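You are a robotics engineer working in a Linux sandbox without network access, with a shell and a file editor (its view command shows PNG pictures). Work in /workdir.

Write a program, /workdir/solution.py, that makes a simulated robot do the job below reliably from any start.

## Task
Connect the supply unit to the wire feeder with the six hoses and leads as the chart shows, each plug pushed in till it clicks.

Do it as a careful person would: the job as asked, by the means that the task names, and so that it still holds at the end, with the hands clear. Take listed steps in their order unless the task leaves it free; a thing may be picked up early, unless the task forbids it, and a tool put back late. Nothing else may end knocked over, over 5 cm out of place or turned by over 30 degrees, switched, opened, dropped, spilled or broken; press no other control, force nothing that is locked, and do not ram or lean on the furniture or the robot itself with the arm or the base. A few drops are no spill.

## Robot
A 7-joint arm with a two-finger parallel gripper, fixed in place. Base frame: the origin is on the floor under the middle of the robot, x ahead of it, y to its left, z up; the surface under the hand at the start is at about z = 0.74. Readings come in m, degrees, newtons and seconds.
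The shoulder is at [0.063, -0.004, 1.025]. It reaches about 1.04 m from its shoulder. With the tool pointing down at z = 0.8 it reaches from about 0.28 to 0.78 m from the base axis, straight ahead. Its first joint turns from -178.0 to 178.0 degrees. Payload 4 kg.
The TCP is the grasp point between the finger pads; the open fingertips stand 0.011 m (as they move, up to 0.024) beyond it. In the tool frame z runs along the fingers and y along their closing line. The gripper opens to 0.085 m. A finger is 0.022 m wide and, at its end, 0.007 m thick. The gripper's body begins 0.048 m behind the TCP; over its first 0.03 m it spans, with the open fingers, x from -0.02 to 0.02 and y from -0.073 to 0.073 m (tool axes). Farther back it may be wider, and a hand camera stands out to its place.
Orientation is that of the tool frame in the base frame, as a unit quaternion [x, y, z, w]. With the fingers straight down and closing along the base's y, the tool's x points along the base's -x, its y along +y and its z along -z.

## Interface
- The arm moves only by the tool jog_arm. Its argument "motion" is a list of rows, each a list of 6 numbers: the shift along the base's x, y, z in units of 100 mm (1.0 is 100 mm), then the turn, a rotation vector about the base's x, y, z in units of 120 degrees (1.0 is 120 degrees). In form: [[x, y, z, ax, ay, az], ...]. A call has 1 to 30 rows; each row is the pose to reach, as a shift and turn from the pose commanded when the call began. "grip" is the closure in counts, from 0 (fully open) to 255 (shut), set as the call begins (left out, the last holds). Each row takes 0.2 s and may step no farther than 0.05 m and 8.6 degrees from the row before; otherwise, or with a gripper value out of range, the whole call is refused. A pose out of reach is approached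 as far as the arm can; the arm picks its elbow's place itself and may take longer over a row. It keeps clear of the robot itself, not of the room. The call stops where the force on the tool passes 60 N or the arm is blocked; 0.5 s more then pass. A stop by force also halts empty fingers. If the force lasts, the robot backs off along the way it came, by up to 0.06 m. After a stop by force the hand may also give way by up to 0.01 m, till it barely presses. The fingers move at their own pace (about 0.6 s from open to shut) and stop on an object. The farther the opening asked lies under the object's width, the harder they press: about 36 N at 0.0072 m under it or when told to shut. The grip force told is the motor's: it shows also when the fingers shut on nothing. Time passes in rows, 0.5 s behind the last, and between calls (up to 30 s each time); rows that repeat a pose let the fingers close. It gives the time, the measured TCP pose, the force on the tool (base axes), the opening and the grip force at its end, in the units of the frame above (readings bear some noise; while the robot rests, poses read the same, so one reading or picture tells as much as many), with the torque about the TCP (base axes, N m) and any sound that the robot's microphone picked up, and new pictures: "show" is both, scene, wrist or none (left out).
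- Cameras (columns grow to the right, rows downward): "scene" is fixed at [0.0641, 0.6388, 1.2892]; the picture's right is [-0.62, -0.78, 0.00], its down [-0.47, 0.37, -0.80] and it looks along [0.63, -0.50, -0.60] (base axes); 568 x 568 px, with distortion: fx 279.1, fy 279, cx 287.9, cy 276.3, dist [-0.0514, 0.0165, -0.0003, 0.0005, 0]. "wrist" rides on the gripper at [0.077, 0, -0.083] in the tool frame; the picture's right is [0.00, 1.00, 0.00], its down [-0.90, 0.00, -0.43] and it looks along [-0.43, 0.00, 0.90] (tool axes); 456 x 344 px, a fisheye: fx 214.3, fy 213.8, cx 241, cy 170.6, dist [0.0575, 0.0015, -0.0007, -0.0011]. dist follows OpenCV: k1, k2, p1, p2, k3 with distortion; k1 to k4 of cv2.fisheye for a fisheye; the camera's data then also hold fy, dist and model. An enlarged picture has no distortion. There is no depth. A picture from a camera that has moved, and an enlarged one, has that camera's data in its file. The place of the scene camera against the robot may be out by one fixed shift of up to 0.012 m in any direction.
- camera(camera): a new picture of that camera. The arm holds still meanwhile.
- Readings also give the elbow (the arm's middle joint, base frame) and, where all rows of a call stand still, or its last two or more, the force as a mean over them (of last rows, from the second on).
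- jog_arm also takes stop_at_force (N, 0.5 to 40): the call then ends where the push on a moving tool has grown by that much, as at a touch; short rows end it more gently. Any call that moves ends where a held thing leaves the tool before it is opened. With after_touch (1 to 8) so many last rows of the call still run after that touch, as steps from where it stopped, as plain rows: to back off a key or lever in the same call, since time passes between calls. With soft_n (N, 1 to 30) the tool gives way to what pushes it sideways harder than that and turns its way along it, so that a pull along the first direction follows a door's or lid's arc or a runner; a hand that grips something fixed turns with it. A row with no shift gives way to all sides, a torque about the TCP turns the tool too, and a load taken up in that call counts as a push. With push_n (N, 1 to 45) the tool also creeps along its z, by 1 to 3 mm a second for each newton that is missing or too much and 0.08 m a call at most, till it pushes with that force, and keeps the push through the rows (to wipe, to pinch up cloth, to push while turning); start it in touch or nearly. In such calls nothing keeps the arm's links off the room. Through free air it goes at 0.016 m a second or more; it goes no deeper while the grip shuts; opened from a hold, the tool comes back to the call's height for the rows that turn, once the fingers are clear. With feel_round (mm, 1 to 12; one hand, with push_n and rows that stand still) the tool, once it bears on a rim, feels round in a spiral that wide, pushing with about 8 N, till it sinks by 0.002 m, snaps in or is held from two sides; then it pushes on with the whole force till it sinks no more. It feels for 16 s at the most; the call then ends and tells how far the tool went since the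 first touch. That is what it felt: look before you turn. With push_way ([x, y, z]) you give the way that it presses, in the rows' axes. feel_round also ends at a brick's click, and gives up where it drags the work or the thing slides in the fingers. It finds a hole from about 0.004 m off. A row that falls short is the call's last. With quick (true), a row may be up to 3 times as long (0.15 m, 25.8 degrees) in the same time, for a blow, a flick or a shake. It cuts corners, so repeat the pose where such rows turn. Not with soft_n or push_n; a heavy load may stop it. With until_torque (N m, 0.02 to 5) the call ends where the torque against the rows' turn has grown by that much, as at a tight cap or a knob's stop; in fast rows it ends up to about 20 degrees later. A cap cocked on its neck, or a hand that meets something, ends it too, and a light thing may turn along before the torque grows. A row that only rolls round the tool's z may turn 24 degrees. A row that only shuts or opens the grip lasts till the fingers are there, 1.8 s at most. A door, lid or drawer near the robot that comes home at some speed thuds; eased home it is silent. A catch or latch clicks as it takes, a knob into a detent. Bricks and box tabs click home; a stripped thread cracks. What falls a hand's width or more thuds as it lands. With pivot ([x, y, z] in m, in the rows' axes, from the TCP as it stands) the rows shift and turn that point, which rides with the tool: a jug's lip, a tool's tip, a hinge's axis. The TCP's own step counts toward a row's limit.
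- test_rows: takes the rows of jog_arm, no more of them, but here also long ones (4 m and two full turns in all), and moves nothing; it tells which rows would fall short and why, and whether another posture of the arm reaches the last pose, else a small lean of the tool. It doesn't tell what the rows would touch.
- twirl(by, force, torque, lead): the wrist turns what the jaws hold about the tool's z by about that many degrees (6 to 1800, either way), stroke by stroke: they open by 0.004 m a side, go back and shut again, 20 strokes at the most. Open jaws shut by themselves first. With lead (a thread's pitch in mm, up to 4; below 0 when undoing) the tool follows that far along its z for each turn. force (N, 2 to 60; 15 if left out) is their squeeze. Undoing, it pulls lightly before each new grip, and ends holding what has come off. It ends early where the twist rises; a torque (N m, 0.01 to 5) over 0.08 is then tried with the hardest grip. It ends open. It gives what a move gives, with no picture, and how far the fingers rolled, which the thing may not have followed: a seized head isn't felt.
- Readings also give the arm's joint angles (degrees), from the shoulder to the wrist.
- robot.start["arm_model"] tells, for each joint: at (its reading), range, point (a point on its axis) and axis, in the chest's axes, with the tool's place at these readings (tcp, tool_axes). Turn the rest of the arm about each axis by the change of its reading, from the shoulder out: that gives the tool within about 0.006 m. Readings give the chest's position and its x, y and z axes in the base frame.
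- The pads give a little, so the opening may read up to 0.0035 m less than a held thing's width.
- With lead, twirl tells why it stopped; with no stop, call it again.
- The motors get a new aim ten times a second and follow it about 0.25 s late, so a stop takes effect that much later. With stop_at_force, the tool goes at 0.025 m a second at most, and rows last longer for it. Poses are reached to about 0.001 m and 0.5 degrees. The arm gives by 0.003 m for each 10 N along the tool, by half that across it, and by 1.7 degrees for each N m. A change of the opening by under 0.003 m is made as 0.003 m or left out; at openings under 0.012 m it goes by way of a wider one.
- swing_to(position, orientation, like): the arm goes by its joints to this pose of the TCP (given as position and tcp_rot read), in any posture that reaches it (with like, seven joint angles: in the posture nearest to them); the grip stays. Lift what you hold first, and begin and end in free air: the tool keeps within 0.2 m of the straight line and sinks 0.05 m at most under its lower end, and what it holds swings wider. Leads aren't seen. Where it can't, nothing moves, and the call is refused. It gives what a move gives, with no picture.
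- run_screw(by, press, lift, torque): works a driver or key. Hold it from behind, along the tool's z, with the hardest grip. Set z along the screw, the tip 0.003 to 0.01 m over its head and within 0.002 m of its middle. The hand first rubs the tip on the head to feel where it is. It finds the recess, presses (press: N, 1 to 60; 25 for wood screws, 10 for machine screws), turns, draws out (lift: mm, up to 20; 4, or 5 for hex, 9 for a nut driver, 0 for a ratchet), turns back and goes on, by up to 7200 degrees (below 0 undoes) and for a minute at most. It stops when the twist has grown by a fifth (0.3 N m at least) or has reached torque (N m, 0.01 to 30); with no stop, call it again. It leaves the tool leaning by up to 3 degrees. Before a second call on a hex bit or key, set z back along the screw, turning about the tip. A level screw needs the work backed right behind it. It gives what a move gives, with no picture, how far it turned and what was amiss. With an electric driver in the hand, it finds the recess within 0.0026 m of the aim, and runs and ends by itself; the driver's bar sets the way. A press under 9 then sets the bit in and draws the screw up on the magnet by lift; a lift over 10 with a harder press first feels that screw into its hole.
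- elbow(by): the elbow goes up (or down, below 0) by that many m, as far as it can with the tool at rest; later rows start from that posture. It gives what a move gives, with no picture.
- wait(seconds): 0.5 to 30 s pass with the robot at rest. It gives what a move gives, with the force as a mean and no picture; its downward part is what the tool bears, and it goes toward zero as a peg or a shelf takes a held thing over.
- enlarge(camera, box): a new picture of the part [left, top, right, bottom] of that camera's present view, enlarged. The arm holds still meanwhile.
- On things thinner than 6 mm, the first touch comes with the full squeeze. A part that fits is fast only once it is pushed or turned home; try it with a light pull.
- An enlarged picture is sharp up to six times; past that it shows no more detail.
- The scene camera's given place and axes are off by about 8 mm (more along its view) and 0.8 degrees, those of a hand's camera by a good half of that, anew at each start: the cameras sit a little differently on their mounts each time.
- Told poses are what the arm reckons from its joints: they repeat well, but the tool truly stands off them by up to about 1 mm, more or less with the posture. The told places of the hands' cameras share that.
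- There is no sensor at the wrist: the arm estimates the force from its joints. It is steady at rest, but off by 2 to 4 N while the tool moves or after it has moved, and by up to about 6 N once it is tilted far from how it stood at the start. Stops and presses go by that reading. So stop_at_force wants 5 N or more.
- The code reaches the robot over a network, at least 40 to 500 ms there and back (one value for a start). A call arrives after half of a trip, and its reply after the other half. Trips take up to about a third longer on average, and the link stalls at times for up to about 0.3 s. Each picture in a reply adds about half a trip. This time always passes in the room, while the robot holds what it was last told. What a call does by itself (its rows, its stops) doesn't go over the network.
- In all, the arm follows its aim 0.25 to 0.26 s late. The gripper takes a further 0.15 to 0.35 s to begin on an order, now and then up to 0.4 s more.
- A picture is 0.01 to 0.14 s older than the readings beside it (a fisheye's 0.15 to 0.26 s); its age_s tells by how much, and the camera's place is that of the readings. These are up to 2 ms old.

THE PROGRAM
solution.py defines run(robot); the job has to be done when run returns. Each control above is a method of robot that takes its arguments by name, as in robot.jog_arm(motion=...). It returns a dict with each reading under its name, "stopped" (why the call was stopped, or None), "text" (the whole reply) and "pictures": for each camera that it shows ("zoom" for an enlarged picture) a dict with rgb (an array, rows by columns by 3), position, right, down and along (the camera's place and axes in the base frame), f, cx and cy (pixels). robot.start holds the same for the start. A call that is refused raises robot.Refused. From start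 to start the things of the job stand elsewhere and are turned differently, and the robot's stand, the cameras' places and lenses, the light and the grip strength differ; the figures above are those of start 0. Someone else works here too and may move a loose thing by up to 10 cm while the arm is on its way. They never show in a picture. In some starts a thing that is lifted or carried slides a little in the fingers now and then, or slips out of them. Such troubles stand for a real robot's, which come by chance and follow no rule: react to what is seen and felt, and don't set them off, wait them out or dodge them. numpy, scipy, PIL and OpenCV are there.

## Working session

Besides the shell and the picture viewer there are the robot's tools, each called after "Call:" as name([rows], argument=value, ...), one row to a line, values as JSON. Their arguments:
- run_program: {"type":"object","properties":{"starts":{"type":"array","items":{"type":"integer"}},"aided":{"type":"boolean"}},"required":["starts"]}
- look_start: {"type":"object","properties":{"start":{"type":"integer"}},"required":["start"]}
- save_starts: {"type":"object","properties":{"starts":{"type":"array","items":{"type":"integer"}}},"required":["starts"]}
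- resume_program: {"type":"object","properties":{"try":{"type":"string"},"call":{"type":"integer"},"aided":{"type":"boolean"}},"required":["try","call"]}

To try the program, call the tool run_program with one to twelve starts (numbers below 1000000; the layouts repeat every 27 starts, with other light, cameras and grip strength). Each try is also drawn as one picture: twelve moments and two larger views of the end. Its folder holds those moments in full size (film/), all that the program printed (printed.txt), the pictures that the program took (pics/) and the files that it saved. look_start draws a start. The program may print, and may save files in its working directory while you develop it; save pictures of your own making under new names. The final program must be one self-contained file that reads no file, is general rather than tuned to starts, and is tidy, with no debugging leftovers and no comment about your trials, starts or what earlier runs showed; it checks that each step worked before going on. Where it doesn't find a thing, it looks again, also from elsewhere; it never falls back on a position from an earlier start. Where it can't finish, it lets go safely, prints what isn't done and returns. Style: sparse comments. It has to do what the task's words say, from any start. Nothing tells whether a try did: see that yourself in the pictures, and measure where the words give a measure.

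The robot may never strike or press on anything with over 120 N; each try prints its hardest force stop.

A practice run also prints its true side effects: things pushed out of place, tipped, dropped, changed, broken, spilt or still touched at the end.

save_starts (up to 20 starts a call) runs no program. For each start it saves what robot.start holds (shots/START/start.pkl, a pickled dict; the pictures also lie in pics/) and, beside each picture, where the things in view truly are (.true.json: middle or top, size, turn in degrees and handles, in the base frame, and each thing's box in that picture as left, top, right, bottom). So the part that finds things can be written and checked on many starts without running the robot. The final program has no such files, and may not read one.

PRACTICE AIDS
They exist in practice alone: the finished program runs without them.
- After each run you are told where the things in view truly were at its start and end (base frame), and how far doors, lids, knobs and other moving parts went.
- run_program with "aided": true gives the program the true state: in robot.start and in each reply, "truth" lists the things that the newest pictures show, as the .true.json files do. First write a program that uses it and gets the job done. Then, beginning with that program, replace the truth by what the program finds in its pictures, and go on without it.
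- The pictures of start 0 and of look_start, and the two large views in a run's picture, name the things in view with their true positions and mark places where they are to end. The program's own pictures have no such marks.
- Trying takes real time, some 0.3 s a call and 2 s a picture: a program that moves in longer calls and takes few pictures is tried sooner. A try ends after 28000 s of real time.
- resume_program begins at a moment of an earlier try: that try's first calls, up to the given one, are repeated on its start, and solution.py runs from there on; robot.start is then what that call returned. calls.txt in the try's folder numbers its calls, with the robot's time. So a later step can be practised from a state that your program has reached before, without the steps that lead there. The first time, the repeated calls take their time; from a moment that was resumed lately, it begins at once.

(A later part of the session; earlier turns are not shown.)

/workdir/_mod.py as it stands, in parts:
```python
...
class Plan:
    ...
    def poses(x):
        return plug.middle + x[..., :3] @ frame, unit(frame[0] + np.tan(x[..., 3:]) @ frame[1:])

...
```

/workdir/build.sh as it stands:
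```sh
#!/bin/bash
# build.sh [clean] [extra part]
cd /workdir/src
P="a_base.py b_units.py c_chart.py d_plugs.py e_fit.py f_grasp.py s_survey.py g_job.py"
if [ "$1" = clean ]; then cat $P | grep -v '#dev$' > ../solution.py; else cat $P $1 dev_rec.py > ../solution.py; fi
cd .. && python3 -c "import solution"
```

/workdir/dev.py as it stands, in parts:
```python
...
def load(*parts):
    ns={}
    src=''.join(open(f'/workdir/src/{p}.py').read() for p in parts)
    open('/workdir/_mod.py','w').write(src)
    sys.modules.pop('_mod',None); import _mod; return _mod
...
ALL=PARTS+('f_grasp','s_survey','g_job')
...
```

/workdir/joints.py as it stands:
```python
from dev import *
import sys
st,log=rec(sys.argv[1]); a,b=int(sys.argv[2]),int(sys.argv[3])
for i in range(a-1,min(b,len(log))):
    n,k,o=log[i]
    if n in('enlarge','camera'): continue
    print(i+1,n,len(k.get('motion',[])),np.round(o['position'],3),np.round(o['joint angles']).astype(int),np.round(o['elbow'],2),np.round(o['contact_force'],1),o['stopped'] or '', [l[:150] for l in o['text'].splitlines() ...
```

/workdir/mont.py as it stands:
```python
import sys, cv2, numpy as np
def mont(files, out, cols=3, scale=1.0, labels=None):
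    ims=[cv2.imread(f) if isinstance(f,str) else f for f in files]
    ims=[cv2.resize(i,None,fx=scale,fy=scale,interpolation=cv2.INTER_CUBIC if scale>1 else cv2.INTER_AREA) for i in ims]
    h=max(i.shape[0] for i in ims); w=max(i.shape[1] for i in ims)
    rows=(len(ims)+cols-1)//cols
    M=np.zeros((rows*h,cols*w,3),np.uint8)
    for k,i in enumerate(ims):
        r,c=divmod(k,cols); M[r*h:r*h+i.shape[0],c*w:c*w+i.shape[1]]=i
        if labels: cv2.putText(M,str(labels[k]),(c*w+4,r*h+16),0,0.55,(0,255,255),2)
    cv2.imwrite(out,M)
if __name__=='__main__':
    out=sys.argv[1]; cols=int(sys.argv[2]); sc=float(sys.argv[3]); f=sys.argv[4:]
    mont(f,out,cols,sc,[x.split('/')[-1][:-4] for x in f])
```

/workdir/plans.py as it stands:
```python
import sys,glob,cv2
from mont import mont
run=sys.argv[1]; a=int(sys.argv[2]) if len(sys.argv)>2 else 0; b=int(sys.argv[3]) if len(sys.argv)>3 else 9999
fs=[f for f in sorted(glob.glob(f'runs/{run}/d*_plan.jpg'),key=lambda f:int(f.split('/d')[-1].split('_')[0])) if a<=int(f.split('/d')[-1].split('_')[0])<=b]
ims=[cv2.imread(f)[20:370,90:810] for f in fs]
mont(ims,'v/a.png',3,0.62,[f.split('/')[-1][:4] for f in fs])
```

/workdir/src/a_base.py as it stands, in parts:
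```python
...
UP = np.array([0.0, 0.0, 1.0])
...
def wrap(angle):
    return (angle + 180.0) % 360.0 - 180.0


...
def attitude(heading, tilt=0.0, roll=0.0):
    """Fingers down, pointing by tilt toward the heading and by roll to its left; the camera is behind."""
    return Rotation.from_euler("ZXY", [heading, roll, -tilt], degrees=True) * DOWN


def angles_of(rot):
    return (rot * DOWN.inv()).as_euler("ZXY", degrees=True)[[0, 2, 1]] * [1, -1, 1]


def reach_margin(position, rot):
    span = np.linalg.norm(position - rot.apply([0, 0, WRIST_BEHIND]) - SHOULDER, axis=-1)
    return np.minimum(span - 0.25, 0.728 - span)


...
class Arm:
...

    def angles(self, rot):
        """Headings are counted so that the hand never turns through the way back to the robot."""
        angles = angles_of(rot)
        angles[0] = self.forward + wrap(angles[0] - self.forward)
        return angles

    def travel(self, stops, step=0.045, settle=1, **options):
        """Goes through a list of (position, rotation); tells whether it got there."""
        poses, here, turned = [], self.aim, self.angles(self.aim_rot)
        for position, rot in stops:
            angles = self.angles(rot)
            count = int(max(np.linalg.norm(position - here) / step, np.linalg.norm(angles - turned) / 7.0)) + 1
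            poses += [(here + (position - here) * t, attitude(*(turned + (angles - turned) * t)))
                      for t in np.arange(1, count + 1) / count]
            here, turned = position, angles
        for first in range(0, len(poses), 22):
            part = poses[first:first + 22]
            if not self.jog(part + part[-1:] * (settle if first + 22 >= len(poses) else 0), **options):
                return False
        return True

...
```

```bash
cd /workdir && head -1 runs/022_start39/log.txt | cut -c1-400; python3 joints.py 022_start39 296 366 | cut -c1-170; python3 plans.py 022_start39 250 420
```

```text
17 calibrated [-0.0028 0.0024 -0.0044 0.0019 0.0091 -0.0055] 0.1722 27 [Unit(middle=array([0.59532409, 0.46999006, 0.78358897]), heading=np.float64(-0.024699030677307013)), Unit(middle=array([0.59508106, 0.13002101, 0.78358897]), heading=np.float64(-0.08799204117434607))]
296 jog_arm 6 [0.521 0.515 0.802] [ 56  68  28  38 154 -78  28] [0.28 0.32 1.18] [ 3.5 -0.4  2.8]  []
297 jog_arm 1 [0.522 0.515 0.793] [ 56  68  28  39 154 -77  27] [0.28 0.32 1.18] [ 1.5 -0.2  2.5]  []
298 jog_arm 9 [0.521 0.515 0.764] [ 56  70  28  40 153 -73  28] [0.29 0.33 1.17] [2. 1. 5.]  []
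299 jog_arm 1 [0.521 0.515 0.764] [ 56  70  28  40 153 -74  28] [0.29 0.33 1.17] [0.8 0.8 6.4]  []
300 jog_arm 13 [0.382 0.459 0.798] [ 68  50  24  81 157 -54  78] [0.19 0.3  1.29] [2.  2.3 1.8]  []
301 jog_arm 10 [0.382 0.459 0.77 ] [ 68  52  24  81 156 -51  79] [0.19 0.31 1.28] [ 3.  -0.8  3.7] stopped in row 10: the force on the tool changed by as much as was aske
302 jog_arm 1 [0.382 0.459 0.77 ] [ 68  52  24  81 156 -51  79] [0.19 0.31 1.28] [ 3.  -0.8  2.4]  []
303 jog_arm 4 [0.383 0.46  0.83 ] [ 69  48  25  79 158 -58  77] [0.18 0.29 1.31] [ 2.7  1.  -0.4]  []
304 jog_arm 20 [0.407 0.508 1.108] [  67   45   51   35  137 -105  -41] [0.19 0.27 1.32] [ 2.6 -1.5  0. ]  []
305 jog_arm 1 [0.407 0.508 1.108] [  67   45   51   35  137 -105  -41] [0.19 0.27 1.32] [ 2.5 -1.4  0.1]  []
307 jog_arm 12 [0.433 0.04  1.109] [ 48  18  60  82 166 -95  11] [0.16 0.09 1.42] [1.1 0.2 1.2]  []
309 jog_arm 16 [0.466 0.623 0.88 ] [ 67  63  35  39 147 -72   9] [0.21 0.34 1.22] [ 2.7  1.  -0.5]  []
311 jog_arm 22 [0.458 0.612 0.872] [  61   77   51    2  136 -100  -74] [0.27 0.36 1.12] [1.5 2.5 1. ]  ['out of reach, approached as far as the arm can: row 11 (row 11: 
312 jog_arm 3 [0.455 0.611 0.892] [  61   75   51    2  136 -101  -74] [0.27 0.35 1.13] [-0.2  1.7  2.3]  ['out of reach, approached as far as the arm can: row 2 (row 2: 
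313 jog_arm 7 [0.454 0.609 0.91 ] [  61   74   56    2  132 -102  -74] [0.26 0.35 1.14] [-0.1  0.   0. ]  ['out of reach, approached as far as the arm can: row 1 (row 1: 
314 jog_arm 1 [0.454 0.609 0.909] [  61   74   56    2  132 -102  -74] [0.26 0.35 1.14] [0.  0.1 0. ]  []
316 jog_arm 15 [0.433 0.04  1.109] [ 52  20  68  82 163 -96  14] [0.16 0.11 1.42] [ 2.5  2.  -0.4]  []
318 jog_arm 11 [0.533 0.431 0.958] [  53   60   53   34  133 -102  -27] [0.29 0.29 1.23] [ 2.5 -2.4  0.5]  []
320 jog_arm 6 [0.486 0.607 0.96 ] [ 68  59  54  40 127 -80 -37] [0.2  0.33 1.24] [ 1.1 -0.1  1.6]  []
322 jog_arm 5 [0.333 0.541 0.958] [ 80  54  55  52 135 -94 -40] [0.13 0.34 1.27] [4.8 2.3 2. ]  []
324 jog_arm 11 [0.468 0.624 0.878] [ 69  65  47  38 136 -76  12] [0.2  0.36 1.2 ] [ 0.9 -0.2  1.5]  []
326 jog_arm 7 [0.456 0.599 0.803] [ 62  75  44  25 132 -87   4] [0.26 0.36 1.13] [ 1.4 -1.2  1.3]  []
327 jog_arm 1 [0.455 0.6   0.796] [ 62  75  44  26 132 -87   4] [0.26 0.36 1.13] [0.9 0.8 1.6]  []
328 jog_arm 9 [0.453 0.601 0.766] [ 63  77  44  28 131 -83   5] [0.26 0.36 1.12] [1.9 1.3 0.4]  []
329 jog_arm 1 [0.454 0.602 0.766] [ 62  77  44  27 131 -84   5] [0.26 0.36 1.12] [3.3 1.5 1.8]  []
330 jog_arm 10 [0.361 0.557 0.8  ] [ 80  62  44  61 139 -71  34] [0.13 0.37 1.22] [ 1.9 -0.2  0. ]  []
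331 jog_arm 10 [0.361 0.558 0.768] [ 80  64  43  63 138 -67  35] [0.14 0.37 1.2 ] [1.2 0.  1.5]  []
332 jog_arm 1 [0.361 0.558 0.768] [ 80  64  43  63 138 -67  35] [0.14 0.37 1.2 ] [ 0.7 -0.7  1.9]  []
333 jog_arm 4 [0.361 0.557 0.827] [ 80  60  45  60 140 -73  34] [0.13 0.36 1.23] [1.7 2.1 0.9]  []
334 jog_arm 15 [0.408 0.507 1.11 ] [  68   46   57   35  132 -106  -40] [0.18 0.28 1.31] [ 3.6 -1.3  1. ]  []
335 jog_arm 1 [0.407 0.508 1.109] [  68   46   57   35  132 -106  -40] [0.18 0.28 1.31] [ 2.7 -0.3  1.5]  []
337 jog_arm 12 [0.433 0.04  1.109] [ 52  20  67  82 163 -96  14] [0.16 0.11 1.42] [2.5 0.3 1.8]  []
339 jog_arm 17 [0.384 0.601 0.87 ] [ 73  64  41  38 144 -86   5] [0.18 0.36 1.2 ] [ 2.8 -0.3  0.6]  []
341 jog_arm 6 [0.345 0.545 0.802] [ 80  59  40  67 144 -66  20] [0.13 0.36 1.24] [-0.1 -0.6  1.1]  []
342 jog_arm 1 [0.346 0.545 0.794] [ 80  59  39  66 143 -66  20] [0.13 0.36 1.24] [1.3 0.6 1.9]  []
343 jog_arm 9 [0.346 0.546 0.764] [ 79  62  38  67 142 -63  21] [0.14 0.36 1.22] [ 4.2 -1.5  1.7]  []
344 jog_arm 1 [0.346 0.546 0.764] [ 79  62  38  67 142 -63  21] [0.14 0.36 1.22] [ 3.2 -1.8  1.9]  []
345 jog_arm 7 [0.369 0.522 0.799] [ 78  58  40  69 143 -66  18] [0.14 0.35 1.24] [ 1.7 -0.3  2.1]  []
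346 jog_arm 10 [0.369 0.522 0.766] [ 77  61  39  70 141 -62  19] [0.15 0.36 1.23] [ 1.7 -0.2  0.6]  []
347 jog_arm 1 [0.369 0.522 0.766] [ 77  61  39  70 141 -62  19] [0.15 0.36 1.23] [ 1.5 -0.8  0.3]  []
348 jog_arm 4 [0.369 0.522 0.826] [ 78  56  41  68 144 -69  18] [0.14 0.34 1.25] [-1.3 -0.6 -0.8]  []
349 jog_arm 12 [0.408 0.508 1.11 ] [  66   46   51   34  136 -106  -41] [0.19 0.28 1.32] [ 3.5 -2.2  2.8]  []
350 jog_arm 1 [0.408 0.508 1.11 ] [  66   46   51   34  136 -106  -41] [0.19 0.28 1.32] [ 3.4 -2.3  2.8]  []
352 jog_arm 12 [0.434 0.04  1.11 ] [ 50  19  64  82 164 -96  12] [0.16 0.1  1.42] [ 1.8 -0.4 -0.3]  []
354 jog_arm 16 [0.467 0.608 0.88 ] [ 65  64  39  35 141 -79  -2] [0.23 0.34 1.2 ] [ 2.6  0.  -1.3]  []
356 jog_arm 22 [0.471 0.601 0.876] [  60   76   50    2  137 -101  -63] [0.28 0.35 1.12] [ 2.2 -0.5  1. ]  ['out of reach, approached as far as the arm can: row 8 (row 8:
357 jog_arm 3 [0.467 0.6   0.895] [  60   75   51    2  136 -102  -63] [0.27 0.35 1.13] [ 1.3 -0.9 -0.1]  ['out of reach, approached as far as the arm can: row 2 (row 2: 
358 jog_arm 7 [0.466 0.598 0.907] [  59   74   52    1  135 -103  -63] [0.27 0.35 1.14] [ 1.9  1.4 -0.1]  ['out of reach, approached as far as the arm can: row 1 (row 1: 
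359 jog_arm 1 [0.466 0.598 0.907] [  59   74   52    1  135 -103  -63] [0.27 0.35 1.14] [ 1.8  1.4 -0.1]  []
361 jog_arm 15 [0.433 0.04  1.109] [ 51  20  66  82 164 -96  14] [0.16 0.11 1.42] [1.9 1.8 0.8]  []
363 jog_arm 16 [0.404 0.57  0.869] [ 71  62  40  44 145 -83   4] [0.18 0.35 1.22] [2.  1.1 0.7]  []
365 jog_arm 6 [0.36  0.52  0.802] [ 78  57  40  71 143 -64  11] [0.14 0.35 1.25] [ 2.7  0.1 -0.5]  []
366 jog_arm 1 [0.359 0.52  0.794] [ 79  58  39  71 144 -64  12] [0.14 0.35 1.25] [ 2.7 -0.3  2.9]  []
```

View /workdir/v/a.png

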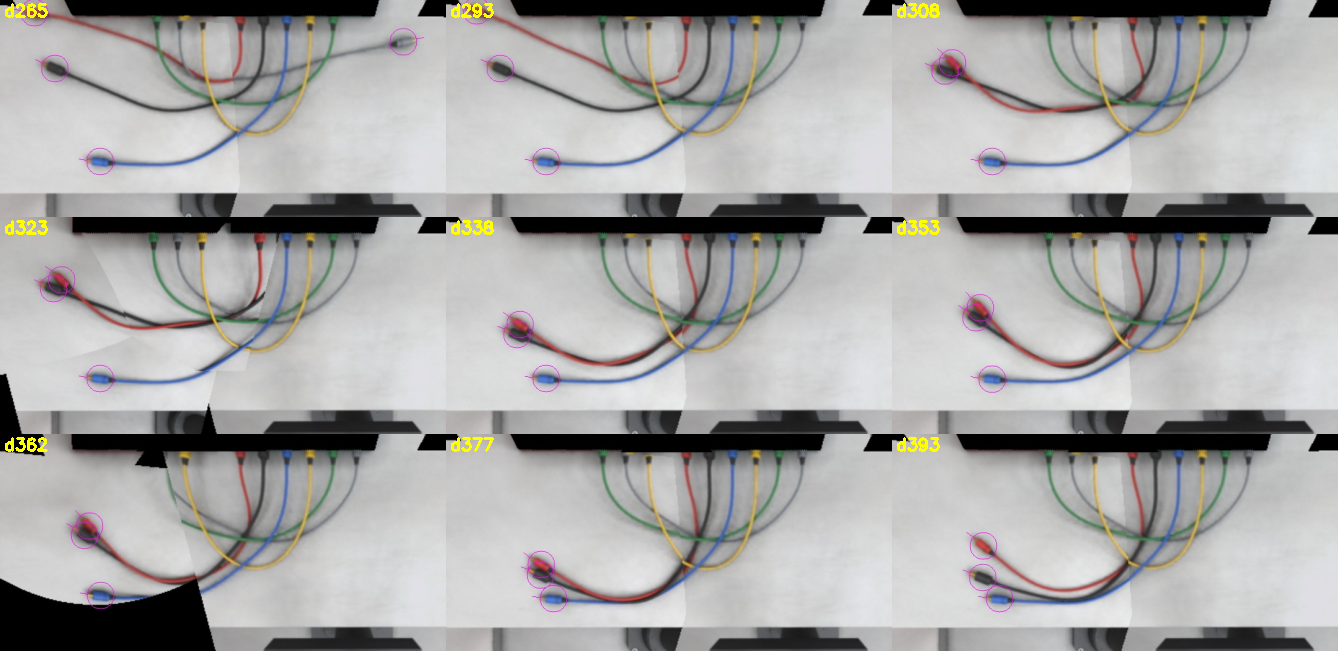

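```bash
cd /workdir && grep -c "out of reach" runs/0{19,20,21,22}*/log.txt | grep -v ":0"; grep -n "self.angles\|arm.angles" src/*.py; python3 - <<'E'
p='src/a_base.py'; s=open(p).read()
old=s[s.index('    def angles(self, rot):'):s.index('    def travel(')]
new='''    def angles(self, rot):
        """The hand's lean in the room's axes, and its heading, counted so that it never turns toward the robot."""
        down = rot.apply(UP)
        lean = np.cross(down, UP) / np.sinc(np.arccos(np.clip(-down[2], -1, 1)) / np.pi)
        heading = angles_of(Rotation.from_rotvec(-lean) * rot)[0]
        return np.r_[np.degrees(lean[:2]), self.forward + wrap(heading - self.forward)]

'''
s=s.replace(old,new)
old='''            poses += [(here + (position - here) * t, attitude(*(turned + (angles - turned) * t)))
                      for t in np.arange(1, count + 1) / count]
'''
new='''            for share in np.arange(1, count + 1) / count:
                *lean, heading = turned + (angles - turned) * share
                poses.append((here + (position - here) * share,
                              Rotation.from_rotvec([*lean, 0], degrees=True) * attitude(heading)))
'''
assert old in s
s=s.replace(old,new)
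open(p,'w').write(s)
E
cat > _t.py <<'E'
from dev import *
M=load(*ALL); R=M.Rotation
class Rob: start=dict(position=[0.4,0,1],tcp_rot=[0,1,0,0])
rng=np.random.default_rng(0); worst=0; end=0; bad=0; n=0; flips=0
for k in range(3000):
    arm=M.Arm(Rob()); got=[]
    arm.jog=lambda poses,**o:(got.extend(poses),True)[1]
    def rnd():
        return np.array([rng.uniform(.3,.6),rng.uniform(-.3,.65),rng.uniform(.8,1.1)]),M.attitude(rng.uniform(-150,150),rng.uniform(-28,50),rng.uniform(-36,36))
    a,b=rnd(),rnd(); arm.aim,arm.aim_rot=a; arm.travel([b])
    rs=[a[1]]+[r for _,r in got]
    worst=max(worst,max(np.degrees((x.inv()*y).magnitude()) for x,y in zip(rs,rs[1:]))); end=max(end,(rs[-1].inv()*b[1]).magnitude())
    hs=[M.angles_of(r)[0] for r in rs]; flips+=max(abs(np.diff(hs)))>90
    if min(M.reach_margin(*a),M.reach_margin(*b))>0.002 and max(M.reach_margin(*a),M.reach_margin(*b))<0.1:
        n+=1; bad+=max(np.linalg.norm(p-r.apply([0,0,M.WRIST_BEHIND])-M.SHOULDER) for p,r in got)>0.728
print(worst,end,bad,n,flips)
E
python3 _t.py
```

```text
runs/019_start40/log.txt:1
runs/019_start43/log.txt:2
runs/022_start39/log.txt:6
src/a_base.py:224:        poses, here, turned = [], self.aim, self.angles(self.aim_rot)
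src/a_base.py:226:            angles = self.angles(rot)
7.688157569271158 1.2818749660365435e-15 0 200 0
```

```bash
cd /workdir && ./build.sh && python3 -c "import ast;ast.parse(open('solution.py').read())"
```

```text
(no output)
```

Call:
run_program(starts=[33,113,121,124,127,130,133,134,110,123,120,119])

```text
start 33: the program ran to its end; ended at 790 s after 461 calls; force stops 0; side effects: none; picture: runs/026_start33/film.png
truly, at the start (base frame, m): black current lead middle [0.518, 0.109, 0.747]; black plug middle [0.507, 0.406, 0.751], turned -2.0 degrees; black plug middle [0.516, -0.188, 0.751], turned -5.0 degrees; blue coolant hose middle [0.368, -0.025, 0.744]; blue plug middle [0.366, 0.273, 0.749], turned 2.0 degrees; blue plug middle [0.366, -0.323, 0.749], turned -1.0 degrees; red coolant hose middle [0.593, 0.088, 0.744]; red plug middle [0.589, 0.386, 0.749], turned 175.0 degrees; red plug middle [0.597, -0.21, 0.749], turned 5.0 degrees; green gas hose middle [0.541, 0.192, 0.745]; green plug middle [0.579, 0.484, 0.749], turned 4.0 degrees; green plug middle [0.475, -0.097, 0.749], turned -5.0 degrees; grey control lead middle [0.512, 0.008, 0.744]; grey plug middle [0.517, 0.301, 0.749], turned 172.0 degrees; grey plug middle [0.497, -0.286, 0.749], turned 6.0 degrees; yellow sensing lead middle [0.343, 0.061, 0.744]
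truly, at the end (base frame, m): black current lead middle [0.505, 0.192, 0.762]; black plug middle [0.629, 0.385, 0.785], turned -89.0 degrees; black plug middle [0.629, 0.0, 0.785], turned 154.0 degrees; blue coolant hose middle [0.504, 0.144, 0.771]; blue plug middle [0.628, 0.339, 0.785], turned -94.0 degrees; blue plug middle [0.628, -0.046, 0.785], turned -117.0 degrees; red coolant hose middle [0.481, 0.171, 0.762]; red plug middle [0.627, 0.293, 0.785], turned 89.0 degrees; red plug middle [0.628, 0.045, 0.785], turned 91.0 degrees; green gas hose middle [0.507, 0.056, 0.762]; green plug middle [0.628, 0.247, 0.785], turned 91.0 degrees; green plug middle [0.628, -0.138, 0.785], turned 89.0 degrees; grey control lead middle [0.505, 0.008, 0.761]; grey plug middle [0.626, 0.201, 0.785], turned 105.0 degrees; grey plug middle [0.626, -0.185, 0.785], turned -85.0 degrees; yellow sensing lead middle [0.479, 0.035, 0.763]
Trying again: the fingers caught more than the red plug.
All twelve plugs are home.

start 113: the program ran to its end; ended at 948 s after 487 calls; force stops 0; side effects: none; picture: runs/026_start113/film.png
truly, at the start (base frame, m): black current lead middle [0.453, 0.12, 0.745]; black plug middle [0.458, 0.418, 0.751], turned 2.0 degrees; black plug middle [0.447, -0.179, 0.751], turned 2.0 degrees; blue coolant hose middle [0.314, 0.088, 0.744]; blue plug middle [0.296, 0.385, 0.749], turned 6.0 degrees; blue plug middle [0.331, -0.21, 0.749], turned 6.0 degrees; red coolant hose middle [0.551, 0.235, 0.744]; red plug middle [0.536, -0.063, 0.749], turned 0.0 degrees; green gas hose middle [0.428, 0.199, 0.744]; green plug middle [0.43, 0.497, 0.749], turned 2.0 degrees; green plug middle [0.425, -0.099, 0.749], turned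 2.0 degrees; grey control lead middle [0.568, 0.13, 0.744]; grey plug middle [0.584, 0.426, 0.749], turned -3.0 degrees; grey plug middle [0.565, -0.167, 0.749], turned 2.0 degrees; yellow sensing lead middle [0.355, 0.265, 0.744]; yellow plug middle [0.339, 0.563, 0.749], turned 5.0 degrees
truly, at the end (base frame, m): black current lead middle [0.457, 0.29, 0.76]; black plug middle [0.579, 0.485, 0.785], turned -89.0 degrees; black plug middle [0.579, 0.099, 0.785], turned 174.0 degrees; blue coolant hose middle [0.453, 0.246, 0.773]; blue plug middle [0.578, 0.439, 0.785], turned -93.0 degrees; blue plug middle [0.578, 0.053, 0.785], turned 115.0 degrees; red coolant hose middle [0.431, 0.277, 0.76]; red plug middle [0.578, 0.393, 0.785], turned -90.0 degrees; red plug middle [0.578, 0.145, 0.785], turned 92.0 degrees; green gas hose middle [0.454, 0.154, 0.765]; green plug middle [0.578, 0.347, 0.785], turned -83.0 degrees; green plug middle [0.578, -0.038, 0.785], turned -92.0 degrees; grey control lead middle [0.455, 0.11, 0.768]; grey plug middle [0.576, 0.301, 0.785], turned 8.0 degrees; grey plug middle [0.576, -0.085, 0.786], turned 93.0 degrees; yellow sensing lead middle [0.428, 0.131, 0.763]
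Trying again: the grey lead slipped out of the fingers.
All twelve plugs are home.

start 121: the program ran to its end; ended at 901 s after 441 calls; force stops 0; side effects: none; picture: runs/026_start121/film.png
truly, at the start (base frame, m): black current lead middle [0.603, 0.034, 0.745]; black plug middle [0.564, 0.331, 0.751], turned 11.0 degrees; black plug middle [0.642, -0.262, 0.751], turned 11.0 degrees; blue coolant hose middle [0.389, 0.146, 0.744]; blue plug middle [0.414, 0.442, 0.749], turned -3.0 degrees; blue plug middle [0.362, -0.151, 0.749], turned -3.0 degrees; red coolant hose middle [0.662, 0.143, 0.744]; red plug middle [0.664, 0.441, 0.749], turned 2.0 degrees; red plug middle [0.66, -0.155, 0.749], turned 2.0 degrees; green gas hose middle [0.46, 0.217, 0.748]; green plug middle [0.541, 0.488, 0.749], turned 1.0 degrees; green plug middle [0.272, 0.007, 0.716], turned 175.0 degrees; grey control lead middle [0.511, 0.085, 0.744]; grey plug middle [0.481, 0.38, 0.749], turned 7.0 degrees; grey plug middle [0.541, -0.21, 0.749], turned 5.0 degrees; yellow sensing lead middle [0.479, 0.202, 0.744]
truly, at the end (base frame, m): black current lead middle [0.556, 0.242, 0.76]; black plug middle [0.679, 0.435, 0.785], turned 87.0 degrees; black plug middle [0.679, 0.049, 0.785], turned -155.0 degrees; blue coolant hose middle [0.554, 0.195, 0.773]; blue plug middle [0.678, 0.389, 0.785], turned -92.0 degrees; blue plug middle [0.678, 0.003, 0.785], turned 104.0 degrees; red coolant hose middle [0.533, 0.221, 0.76]; red plug middle [0.678, 0.343, 0.784], turned 80.0 degrees; red plug middle [0.678, 0.095, 0.785], turned 91.0 degrees; green gas hose middle [0.554, 0.106, 0.769]; green plug middle [0.678, 0.297, 0.785], turned -90.0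 degrees; green plug middle [0.678, -0.088, 0.785], turned -89.0 degrees; grey control lead middle [0.554, 0.065, 0.77]; grey plug middle [0.676, 0.251, 0.785], turned -81.0 degrees; grey plug middle [0.676, -0.135, 0.786], turned 93.0 degrees; yellow sensing lead middle [0.529, 0.078, 0.763]
All twelve plugs are home.

start 124: the program ran to its end; ended at 1030 s after 574 calls; force stops 0; side effects: none; picture: runs/026_start124/film.png
truly, at the start (base frame, m): black current lead middle [0.505, 0.175, 0.746]; black plug middle [0.514, 0.473, 0.751], turned -6.0 degrees; black plug middle [0.501, -0.123, 0.751], turned -2.0 degrees; blue coolant hose middle [0.389, 0.279, 0.746]; blue plug middle [0.451, 0.567, 0.749], turned -8.0 degrees; blue plug middle [0.25, 0.023, 0.749], turned 142.0 degrees; red coolant hose middle [0.603, 0.157, 0.744]; red plug middle [0.61, 0.455, 0.749], turned 2.0 degrees; red plug middle [0.594, -0.141, 0.749], turned 4.0 degrees; green gas hose middle [0.49, 0.174, 0.747]; green plug middle [0.477, 0.461, 0.749], turned 170.0 degrees; green plug middle [0.623, -0.079, 0.749], turned 38.0 degrees; grey control lead middle [0.494, 0.071, 0.745]; grey plug middle [0.546, 0.363, 0.749], turned 174.0 degrees; grey plug middle [0.47, -0.223, 0.749], turned 1.0 degrees; yellow sensing lead middle [0.387, 0.062, 0.744]
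truly, at the end (base frame, m): black current lead middle [0.505, 0.242, 0.761]; black plug middle [0.629, 0.435, 0.785], turned -89.0 degrees; black plug middle [0.629, 0.049, 0.785], turned -93.0 degrees; blue coolant hose middle [0.504, 0.194, 0.764]; blue plug middle [0.628, 0.389, 0.785], turned -89.0 degrees; blue plug middle [0.628, 0.004, 0.785], turned -93.0 degrees; red coolant hose middle [0.481, 0.22, 0.763]; red plug middle [0.627, 0.343, 0.785], turned 90.0 degrees; red plug middle [0.628, 0.095, 0.785], turned 91.0 degrees; green gas hose middle [0.505, 0.105, 0.764]; green plug middle [0.628, 0.297, 0.785], turned -89.0 degrees; green plug middle [0.628, -0.088, 0.785], turned 179.0 degrees; grey control lead middle [0.507, 0.056, 0.76]; grey plug middle [0.626, 0.251, 0.786], turned -94.0 degrees; grey plug middle [0.626, -0.135, 0.786], turned -62.0 degrees; yellow sensing lead middle [0.478, 0.08, 0.763]
Trying again: the fingers met something beside the yellow plug.
Trying again: the fingers met something beside the yellow plug.
Trying again: the fingers met something beside the yellow plug.
Trying again: the fingers met something beside the yellow plug.
Trying again: the fingers met something beside the yellow plug.
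Trying again: the fingers met something beside the yellow plug.
Trying again: the fingers met something beside the yellow plug.
Trying again: the fingers met something beside the yellow plug.
Trying again: the fingers caught more than the yellow lead.
All twelve plugs are home.

start 127: the program ran to its end; ended at 867 s after 479 calls; force stops 0; side effects: none; picture: runs/026_start127/film.png
truly, at the start (base frame, m): black current lead middle [0.466, 0.105, 0.748]; black plug middle [0.574, 0.375, 0.758], turned 145.0 degrees; black plug middle [0.45, -0.189, 0.751], turned 4.0 degrees; blue coolant hose middle [0.301, 0.101, 0.744]; blue plug middle [0.317, 0.398, 0.749], turned -1.0 degrees; blue plug middle [0.284, -0.197, 0.749], turned -1.0 degrees; red coolant hose middle [0.546, 0.249, 0.744]; red plug middle [0.557, 0.546, 0.749], turned 2.0 degrees; red plug middle [0.535, -0.049, 0.749], turned 2.0 degrees; green gas hose middle [0.408, 0.219, 0.744]; green plug middle [0.406, 0.517, 0.749], turned -1.0 degrees; green plug middle [0.413, -0.079, 0.749], turned 2.0 degrees; grey control lead middle [0.562, 0.127, 0.743]; grey plug middle [0.58, 0.422, 0.751], turned 149.0 degrees; grey plug middle [0.565, -0.17, 0.749], turned 0.0 degrees; yellow sensing lead middle [0.473, 0.283, 0.744]
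truly, at the end (base frame, m): black current lead middle [0.454, 0.286, 0.768]; black plug middle [0.579, 0.485, 0.785], turned -89.0 degrees; black plug middle [0.579, 0.099, 0.785], turned -91.0 degrees; blue coolant hose middle [0.454, 0.247, 0.773]; blue plug middle [0.578, 0.439, 0.785], turned -91.0 degrees; blue plug middle [0.578, 0.053, 0.785], turned -96.0 degrees; red coolant hose middle [0.433, 0.279, 0.758]; red plug middle [0.578, 0.393, 0.785], turned -96.0 degrees; red plug middle [0.578, 0.145, 0.785], turned 93.0 degrees; green gas hose middle [0.455, 0.159, 0.766]; green plug middle [0.578, 0.347, 0.785], turned 60.0 degrees; green plug middle [0.578, -0.038, 0.785], turned -92.0 degrees; grey control lead middle [0.454, 0.111, 0.768]; grey plug middle [0.576, 0.301, 0.785], turned -90.0 degrees; grey plug middle [0.576, -0.085, 0.785], turned -89.0 degrees; yellow sensing lead middle [0.433, 0.127, 0.759]
Trying again: the yellow lead slipped out of the fingers.
All twelve plugs are home.

start 130: the program ran to its end; ended at 972 s after 445 calls; force stops 0; side effects: none; picture: runs/026_start130/film.png
truly, at the start (base frame, m): black current lead middle [0.458, 0.279, 0.745]; black plug middle [0.456, 0.578, 0.751], turned 4.0 degrees; black plug middle [0.46, -0.02, 0.751], turned 4.0 degrees; blue coolant hose middle [0.282, 0.191, 0.744]; blue plug middle [0.258, 0.489, 0.749], turned 7.0 degrees; blue plug middle [0.305, -0.106, 0.749], turned 7.0 degrees; red coolant hose middle [0.572, 0.173, 0.744]; red plug middle [0.552, 0.47, 0.749], turned 6.0 degrees; red plug middle [0.591, -0.125, 0.749], turned 6.0 degrees; green gas hose middle [0.408, 0.258, 0.744]; green plug middle [0.408, 0.556, 0.749], turned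 2.0 degrees; green plug middle [0.409, -0.04, 0.749], turned 2.0 degrees; grey control lead middle [0.49, 0.19, 0.744]; grey plug middle [0.511, 0.486, 0.749], turned -3.0 degrees; grey plug middle [0.469, -0.106, 0.749], turned -3.0 degrees; yellow sensing lead middle [0.368, 0.22, 0.744]
truly, at the end (base frame, m): black current lead middle [0.458, 0.342, 0.76]; black plug middle [0.579, 0.535, 0.785], turned -88.0 degrees; black plug middle [0.578, 0.149, 0.785], turned -92.0 degrees; blue coolant hose middle [0.454, 0.296, 0.772]; blue plug middle [0.578, 0.489, 0.785], turned -89.0 degrees; blue plug middle [0.578, 0.103, 0.785], turned -92.0 degrees; red coolant hose middle [0.434, 0.319, 0.759]; red plug middle [0.578, 0.443, 0.785], turned -80.0 degrees; red plug middle [0.578, 0.195, 0.785], turned 92.0 degrees; green gas hose middle [0.459, 0.191, 0.766]; green plug middle [0.578, 0.397, 0.785], turned -64.0 degrees; green plug middle [0.578, 0.011, 0.785], turned -89.0 degrees; grey control lead middle [0.458, 0.152, 0.768]; grey plug middle [0.575, 0.35, 0.785], turned 152.0 degrees; grey plug middle [0.576, -0.035, 0.786], turned 89.0 degrees; yellow sensing lead middle [0.428, 0.178, 0.763]
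Trying again: the grey lead could not be carried all the way.
All twelve plugs are home.

start 133: the program ran to its end; ended at 773 s after 457 calls; force stops 0; side effects: none; picture: runs/026_start133/film.png
truly, at the start (base frame, m): black current lead middle [0.49, 0.153, 0.745]; black plug middle [0.466, 0.451, 0.751], turned 8.0 degrees; black plug middle [0.513, -0.145, 0.751], turned 8.0 degrees; blue coolant hose middle [0.351, 0.136, 0.746]; blue plug middle [0.295, 0.428, 0.749], turned 5.0 degrees; blue plug middle [0.403, -0.156, 0.749], turned -177.0 degrees; red coolant hose middle [0.558, 0.251, 0.744]; red plug middle [0.552, 0.549, 0.749], turned 3.0 degrees; red plug middle [0.563, -0.046, 0.749], turned 3.0 degrees; green gas hose middle [0.36, 0.163, 0.745]; green plug middle [0.382, 0.459, 0.749], turned 0.0 degrees; green plug middle [0.349, -0.133, 0.749], turned 7.0 degrees; grey control lead middle [0.573, 0.145, 0.744]; grey plug middle [0.564, 0.442, 0.749], turned 5.0 degrees; grey plug middle [0.583, -0.151, 0.749], turned 4.0 degrees; yellow sensing lead middle [0.371, 0.28, 0.744]
truly, at the end (base frame, m): black current lead middle [0.453, 0.338, 0.765]; black plug middle [0.579, 0.535, 0.785], turned 90.0 degrees; black plug middle [0.579, 0.15, 0.785], turned 163.0 degrees; blue coolant hose middle [0.454, 0.288, 0.77]; blue plug middle [0.578, 0.489, 0.785], turned -89.0 degrees; blue plug middle [0.578, 0.103, 0.785], turned -91.0 degrees; red coolant hose middle [0.442, 0.337, 0.76]; red plug middle [0.578, 0.444, 0.784], turned -62.0 degrees; red plug middle [0.578, 0.195, 0.785], turned 92.0 degrees; green gas hose middle [0.454, 0.204, 0.765]; green plug middle [0.577, 0.397, 0.785], turned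 -88.0 degrees; green plug middle [0.578, 0.011, 0.785], turned -90.0 degrees; grey control lead middle [0.455, 0.157, 0.761]; grey plug middle [0.576, 0.351, 0.785], turned -92.0 degrees; grey plug middle [0.576, -0.035, 0.786], turned -88.0 degrees; yellow sensing lead middle [0.44, 0.218, 0.763]
All twelve plugs are home.

start 134: the program ran to its end; ended at 815 s after 431 calls; force stops 0; side effects: none; picture: runs/026_start134/film.png
truly, at the start (base frame, m): black current lead middle [0.484, 0.043, 0.746]; black plug middle [0.455, 0.339, 0.751], turned -165.0 degrees; black plug middle [0.47, -0.255, 0.751], turned -7.0 degrees; blue coolant hose middle [0.325, 0.033, 0.744]; blue plug middle [0.322, 0.331, 0.749], turned 2.0 degrees; blue plug middle [0.326, -0.265, 0.749], turned 3.0 degrees; red coolant hose middle [0.56, 0.122, 0.744]; red plug middle [0.56, 0.42, 0.749], turned 2.0 degrees; red plug middle [0.559, -0.176, 0.749], turned 2.0 degrees; green gas hose middle [0.388, 0.125, 0.746]; green plug middle [0.381, 0.422, 0.749], turned -177.0 degrees; green plug middle [0.416, -0.172, 0.749], turned 1.0 degrees; grey control lead middle [0.432, 0.112, 0.744]; grey plug middle [0.479, 0.404, 0.749], turned -2.0 degrees; grey plug middle [0.368, -0.175, 0.749], turned -20.0 degrees; yellow sensing lead middle [0.358, 0.256, 0.746]
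truly, at the end (base frame, m): black current lead middle [0.456, 0.24, 0.761]; black plug middle [0.579, 0.435, 0.785], turned -89.0 degrees; black plug middle [0.579, 0.049, 0.785], turned -95.0 degrees; blue coolant hose middle [0.454, 0.196, 0.771]; blue plug middle [0.578, 0.389, 0.785], turned -90.0 degrees; blue plug middle [0.578, 0.003, 0.785], turned -90.0 degrees; red coolant hose middle [0.431, 0.217, 0.761]; red plug middle [0.578, 0.343, 0.785], turned -88.0 degrees; red plug middle [0.578, 0.095, 0.785], turned -100.0 degrees; green gas hose middle [0.455, 0.104, 0.763]; green plug middle [0.578, 0.297, 0.785], turned 90.0 degrees; green plug middle [0.578, -0.089, 0.784], turned 95.0 degrees; grey control lead middle [0.47, 0.072, 0.758]; grey plug middle [0.576, 0.251, 0.786], turned -124.0 degrees; grey plug middle [0.576, -0.135, 0.786], turned 33.0 degrees; yellow sensing lead middle [0.437, 0.104, 0.759]
All twelve plugs are home.

start 110: the program ran to its end; ended at 736 s after 432 calls; force stops 0; side effects: none; picture: runs/026_start110/film.png
truly, at the start (base frame, m): black current lead middle [0.219, -0.4, 0.745]; black plug middle [0.518, -0.413, 0.751], turned -86.0 degrees; black plug middle [-0.079, -0.384, 0.751], turned -87.0 degrees; blue coolant hose middle [0.405, -0.292, 0.745]; blue plug middle [0.698, -0.343, 0.749], turned -98.0 degrees; blue plug middle [0.117, -0.219, 0.749], turned -107.0 degrees; red coolant hose middle [0.343, -0.504, 0.744]; red plug middle [0.641, -0.492, 0.749], turned -86.0 degrees; red plug middle [0.045, -0.515, 0.749], turned -86.0 degrees; green gas hose middle [0.31, -0.374, 0.744]; green plug middle [0.608, -0.373, 0.749], turned -86.0 degrees; green plug middle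 [0.012, -0.367, 0.749], turned -91.0 degrees; grey control lead middle [0.333, -0.463, 0.744]; grey plug middle [0.629, -0.457, 0.749], turned -88.0 degrees; grey plug middle [0.036, -0.469, 0.749], turned -87.0 degrees; yellow sensing lead middle [0.197, -0.287, 0.744]
truly, at the end (base frame, m): black current lead middle [0.39, -0.405, 0.764]; black plug middle [0.585, -0.529, 0.785], turned -159.0 degrees; black plug middle [0.199, -0.529, 0.785], turned 136.0 degrees; blue coolant hose middle [0.346, -0.404, 0.768]; blue plug middle [0.539, -0.528, 0.785], turned -180.0 degrees; blue plug middle [0.153, -0.528, 0.785], turned 176.0 degrees; red coolant hose middle [0.386, -0.389, 0.757]; red plug middle [0.493, -0.528, 0.785], turned -179.0 degrees; red plug middle [0.245, -0.528, 0.785], turned 163.0 degrees; green gas hose middle [0.254, -0.405, 0.764]; green plug middle [0.447, -0.528, 0.785], turned -179.0 degrees; green plug middle [0.061, -0.528, 0.785], turned 86.0 degrees; grey control lead middle [0.223, -0.414, 0.763]; grey plug middle [0.401, -0.526, 0.785], turned 152.0 degrees; grey plug middle [0.015, -0.526, 0.785], turned -177.0 degrees; yellow sensing lead middle [0.232, -0.378, 0.763]
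All twelve plugs are home.

start 123: the program ran to its end; ended at 929 s after 439 calls; force stops 0; side effects: none; picture: runs/026_start123/film.png
truly, at the start (base frame, m): black current lead middle [0.452, -0.292, 0.745]; black plug middle [0.66, -0.078, 0.751], turned -41.0 degrees; black plug middle [0.243, -0.507, 0.751], turned -40.0 degrees; blue coolant hose middle [0.382, -0.096, 0.744]; blue plug middle [0.59, 0.118, 0.749], turned -42.0 degrees; blue plug middle [0.173, -0.308, 0.749], turned -42.0 degrees; red coolant hose middle [0.544, -0.313, 0.744]; red plug middle [0.752, -0.099, 0.749], turned -42.0 degrees; red plug middle [0.336, -0.526, 0.749], turned -42.0 degrees; green gas hose middle [0.517, -0.155, 0.745]; green plug middle [0.722, 0.062, 0.749], turned -46.0 degrees; green plug middle [0.309, -0.368, 0.749], turned -42.0 degrees; grey control lead middle [0.54, -0.24, 0.744]; grey plug middle [0.739, -0.021, 0.749], turned -41.0 degrees; grey plug middle [0.34, -0.46, 0.749], turned -41.0 degrees; yellow sensing lead middle [0.533, -0.11, 0.744]
truly, at the end (base frame, m): black current lead middle [0.562, -0.152, 0.766]; black plug middle [0.788, -0.102, 0.785], turned 45.0 degrees; black plug middle [0.515, -0.375, 0.785], turned 54.0 degrees; blue coolant hose middle [0.53, -0.182, 0.773]; blue plug middle [0.754, -0.134, 0.785], turned -134.0 degrees; blue plug middle [0.482, -0.406, 0.785], turned 145.0 degrees; red coolant hose middle [0.54, -0.146, 0.757]; red plug middle [0.722, -0.166, 0.785], turned -135.0 degrees; red plug middle [0.546, -0.341, 0.785], turned 91.0 degrees; green gas hose middle [0.465, -0.247, 0.767]; green plug middle [0.689, -0.199, 0.785], turned -134.0 degrees; green plug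 middle [0.417, -0.471, 0.785], turned -136.0 degrees; grey control lead middle [0.439, -0.277, 0.762]; grey plug middle [0.656, -0.23, 0.785], turned 96.0 degrees; grey plug middle [0.383, -0.503, 0.785], turned -133.0 degrees; yellow sensing lead middle [0.436, -0.241, 0.762]
Trying again: the blue plug sits badly in the fingers.
All twelve plugs are home.

start 120: the program ran to its end; ended at 729 s after 417 calls; force stops 0; side effects: none; picture: runs/026_start120/film.png
truly, at the start (base frame, m): black current lead middle [0.463, 0.21, 0.745]; black plug middle [0.448, 0.509, 0.751], turned 6.0 degrees; black plug middle [0.479, -0.088, 0.751], turned 7.0 degrees; blue coolant hose middle [0.3, 0.182, 0.744]; blue plug middle [0.282, 0.48, 0.749], turned 7.0 degrees; blue plug middle [0.318, -0.115, 0.749], turned 5.0 degrees; red coolant hose middle [0.514, 0.342, 0.748]; red plug middle [0.557, 0.625, 0.749], turned 1.0 degrees; red plug middle [0.338, 0.131, 0.749], turned 117.0 degrees; green gas hose middle [0.417, 0.369, 0.744]; green plug middle [0.419, 0.667, 0.749], turned 2.0 degrees; green plug middle [0.415, 0.071, 0.749], turned 2.0 degrees; grey control lead middle [0.528, 0.2, 0.744]; grey plug middle [0.516, 0.497, 0.749], turned 4.0 degrees; grey plug middle [0.542, -0.096, 0.749], turned 5.0 degrees; yellow sensing lead middle [0.383, 0.282, 0.744]
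truly, at the end (base frame, m): black current lead middle [0.456, 0.381, 0.763]; black plug middle [0.579, 0.585, 0.785], turned 89.0 degrees; black plug middle [0.578, 0.199, 0.785], turned -120.0 degrees; blue coolant hose middle [0.454, 0.347, 0.771]; blue plug middle [0.578, 0.539, 0.785], turned 88.0 degrees; blue plug middle [0.578, 0.153, 0.785], turned 125.0 degrees; red coolant hose middle [0.45, 0.387, 0.759]; red plug middle [0.578, 0.493, 0.785], turned -87.0 degrees; red plug middle [0.578, 0.245, 0.785], turned 92.0 degrees; green gas hose middle [0.46, 0.273, 0.763]; green plug middle [0.578, 0.447, 0.785], turned 27.0 degrees; green plug middle [0.578, 0.062, 0.785], turned -93.0 degrees; grey control lead middle [0.466, 0.218, 0.762]; grey plug middle [0.576, 0.401, 0.785], turned 41.0 degrees; grey plug middle [0.576, 0.015, 0.785], turned -89.0 degrees; yellow sensing lead middle [0.429, 0.238, 0.762]
All twelve plugs are home.

start 119: the program ran to its end; ended at 845 s after 427 calls; force stops 0; side effects: none; picture: runs/026_start119/film.png
truly, at the start (base frame, m): black current lead middle [0.555, 0.161, 0.745]; black plug middle [0.552, 0.46, 0.751], turned 4.0 degrees; black plug middle [0.558, -0.138, 0.751], turned 4.0 degrees; blue coolant hose middle [0.399, -0.015, 0.744]; blue plug middle [0.365, 0.281, 0.749], turned 9.0 degrees; blue plug middle [0.431, -0.312, 0.749], turned 9.0 degrees; red coolant hose middle [0.615, 0.001, 0.744]; red plug middle [0.661, 0.296, 0.749], turned -3.0 degrees; red plug middle [0.591, -0.293, 0.749], turned 6.0 degrees; green gas hose middle [0.523, 0.034, 0.744]; green plug middle [0.521, 0.332, 0.749], turned 3.0 degrees; green plug middle [0.525, -0.264, 0.749], turned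 3.0 degrees; grey control lead middle [0.639, 0.169, 0.745]; grey plug middle [0.619, 0.464, 0.749], turned 6.0 degrees; grey plug middle [0.668, -0.127, 0.749], turned 10.0 degrees; yellow sensing lead middle [0.455, 0.138, 0.744]
truly, at the end (base frame, m): black current lead middle [0.556, 0.192, 0.761]; black plug middle [0.679, 0.385, 0.785], turned -84.0 degrees; black plug middle [0.679, -0.001, 0.785], turned 104.0 degrees; blue coolant hose middle [0.554, 0.146, 0.77]; blue plug middle [0.678, 0.339, 0.785], turned -92.0 degrees; blue plug middle [0.678, -0.046, 0.785], turned 112.0 degrees; red coolant hose middle [0.531, 0.169, 0.762]; red plug middle [0.678, 0.293, 0.785], turned -89.0 degrees; red plug middle [0.678, 0.045, 0.785], turned -92.0 degrees; green gas hose middle [0.555, 0.055, 0.761]; green plug middle [0.678, 0.247, 0.785], turned 67.0 degrees; green plug middle [0.677, -0.138, 0.785], turned -92.0 degrees; grey control lead middle [0.555, 0.012, 0.762]; grey plug middle [0.676, 0.201, 0.785], turned -90.0 degrees; grey plug middle [0.676, -0.185, 0.785], turned -88.0 degrees; yellow sensing lead middle [0.53, 0.046, 0.76]
All twelve plugs are home.
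```

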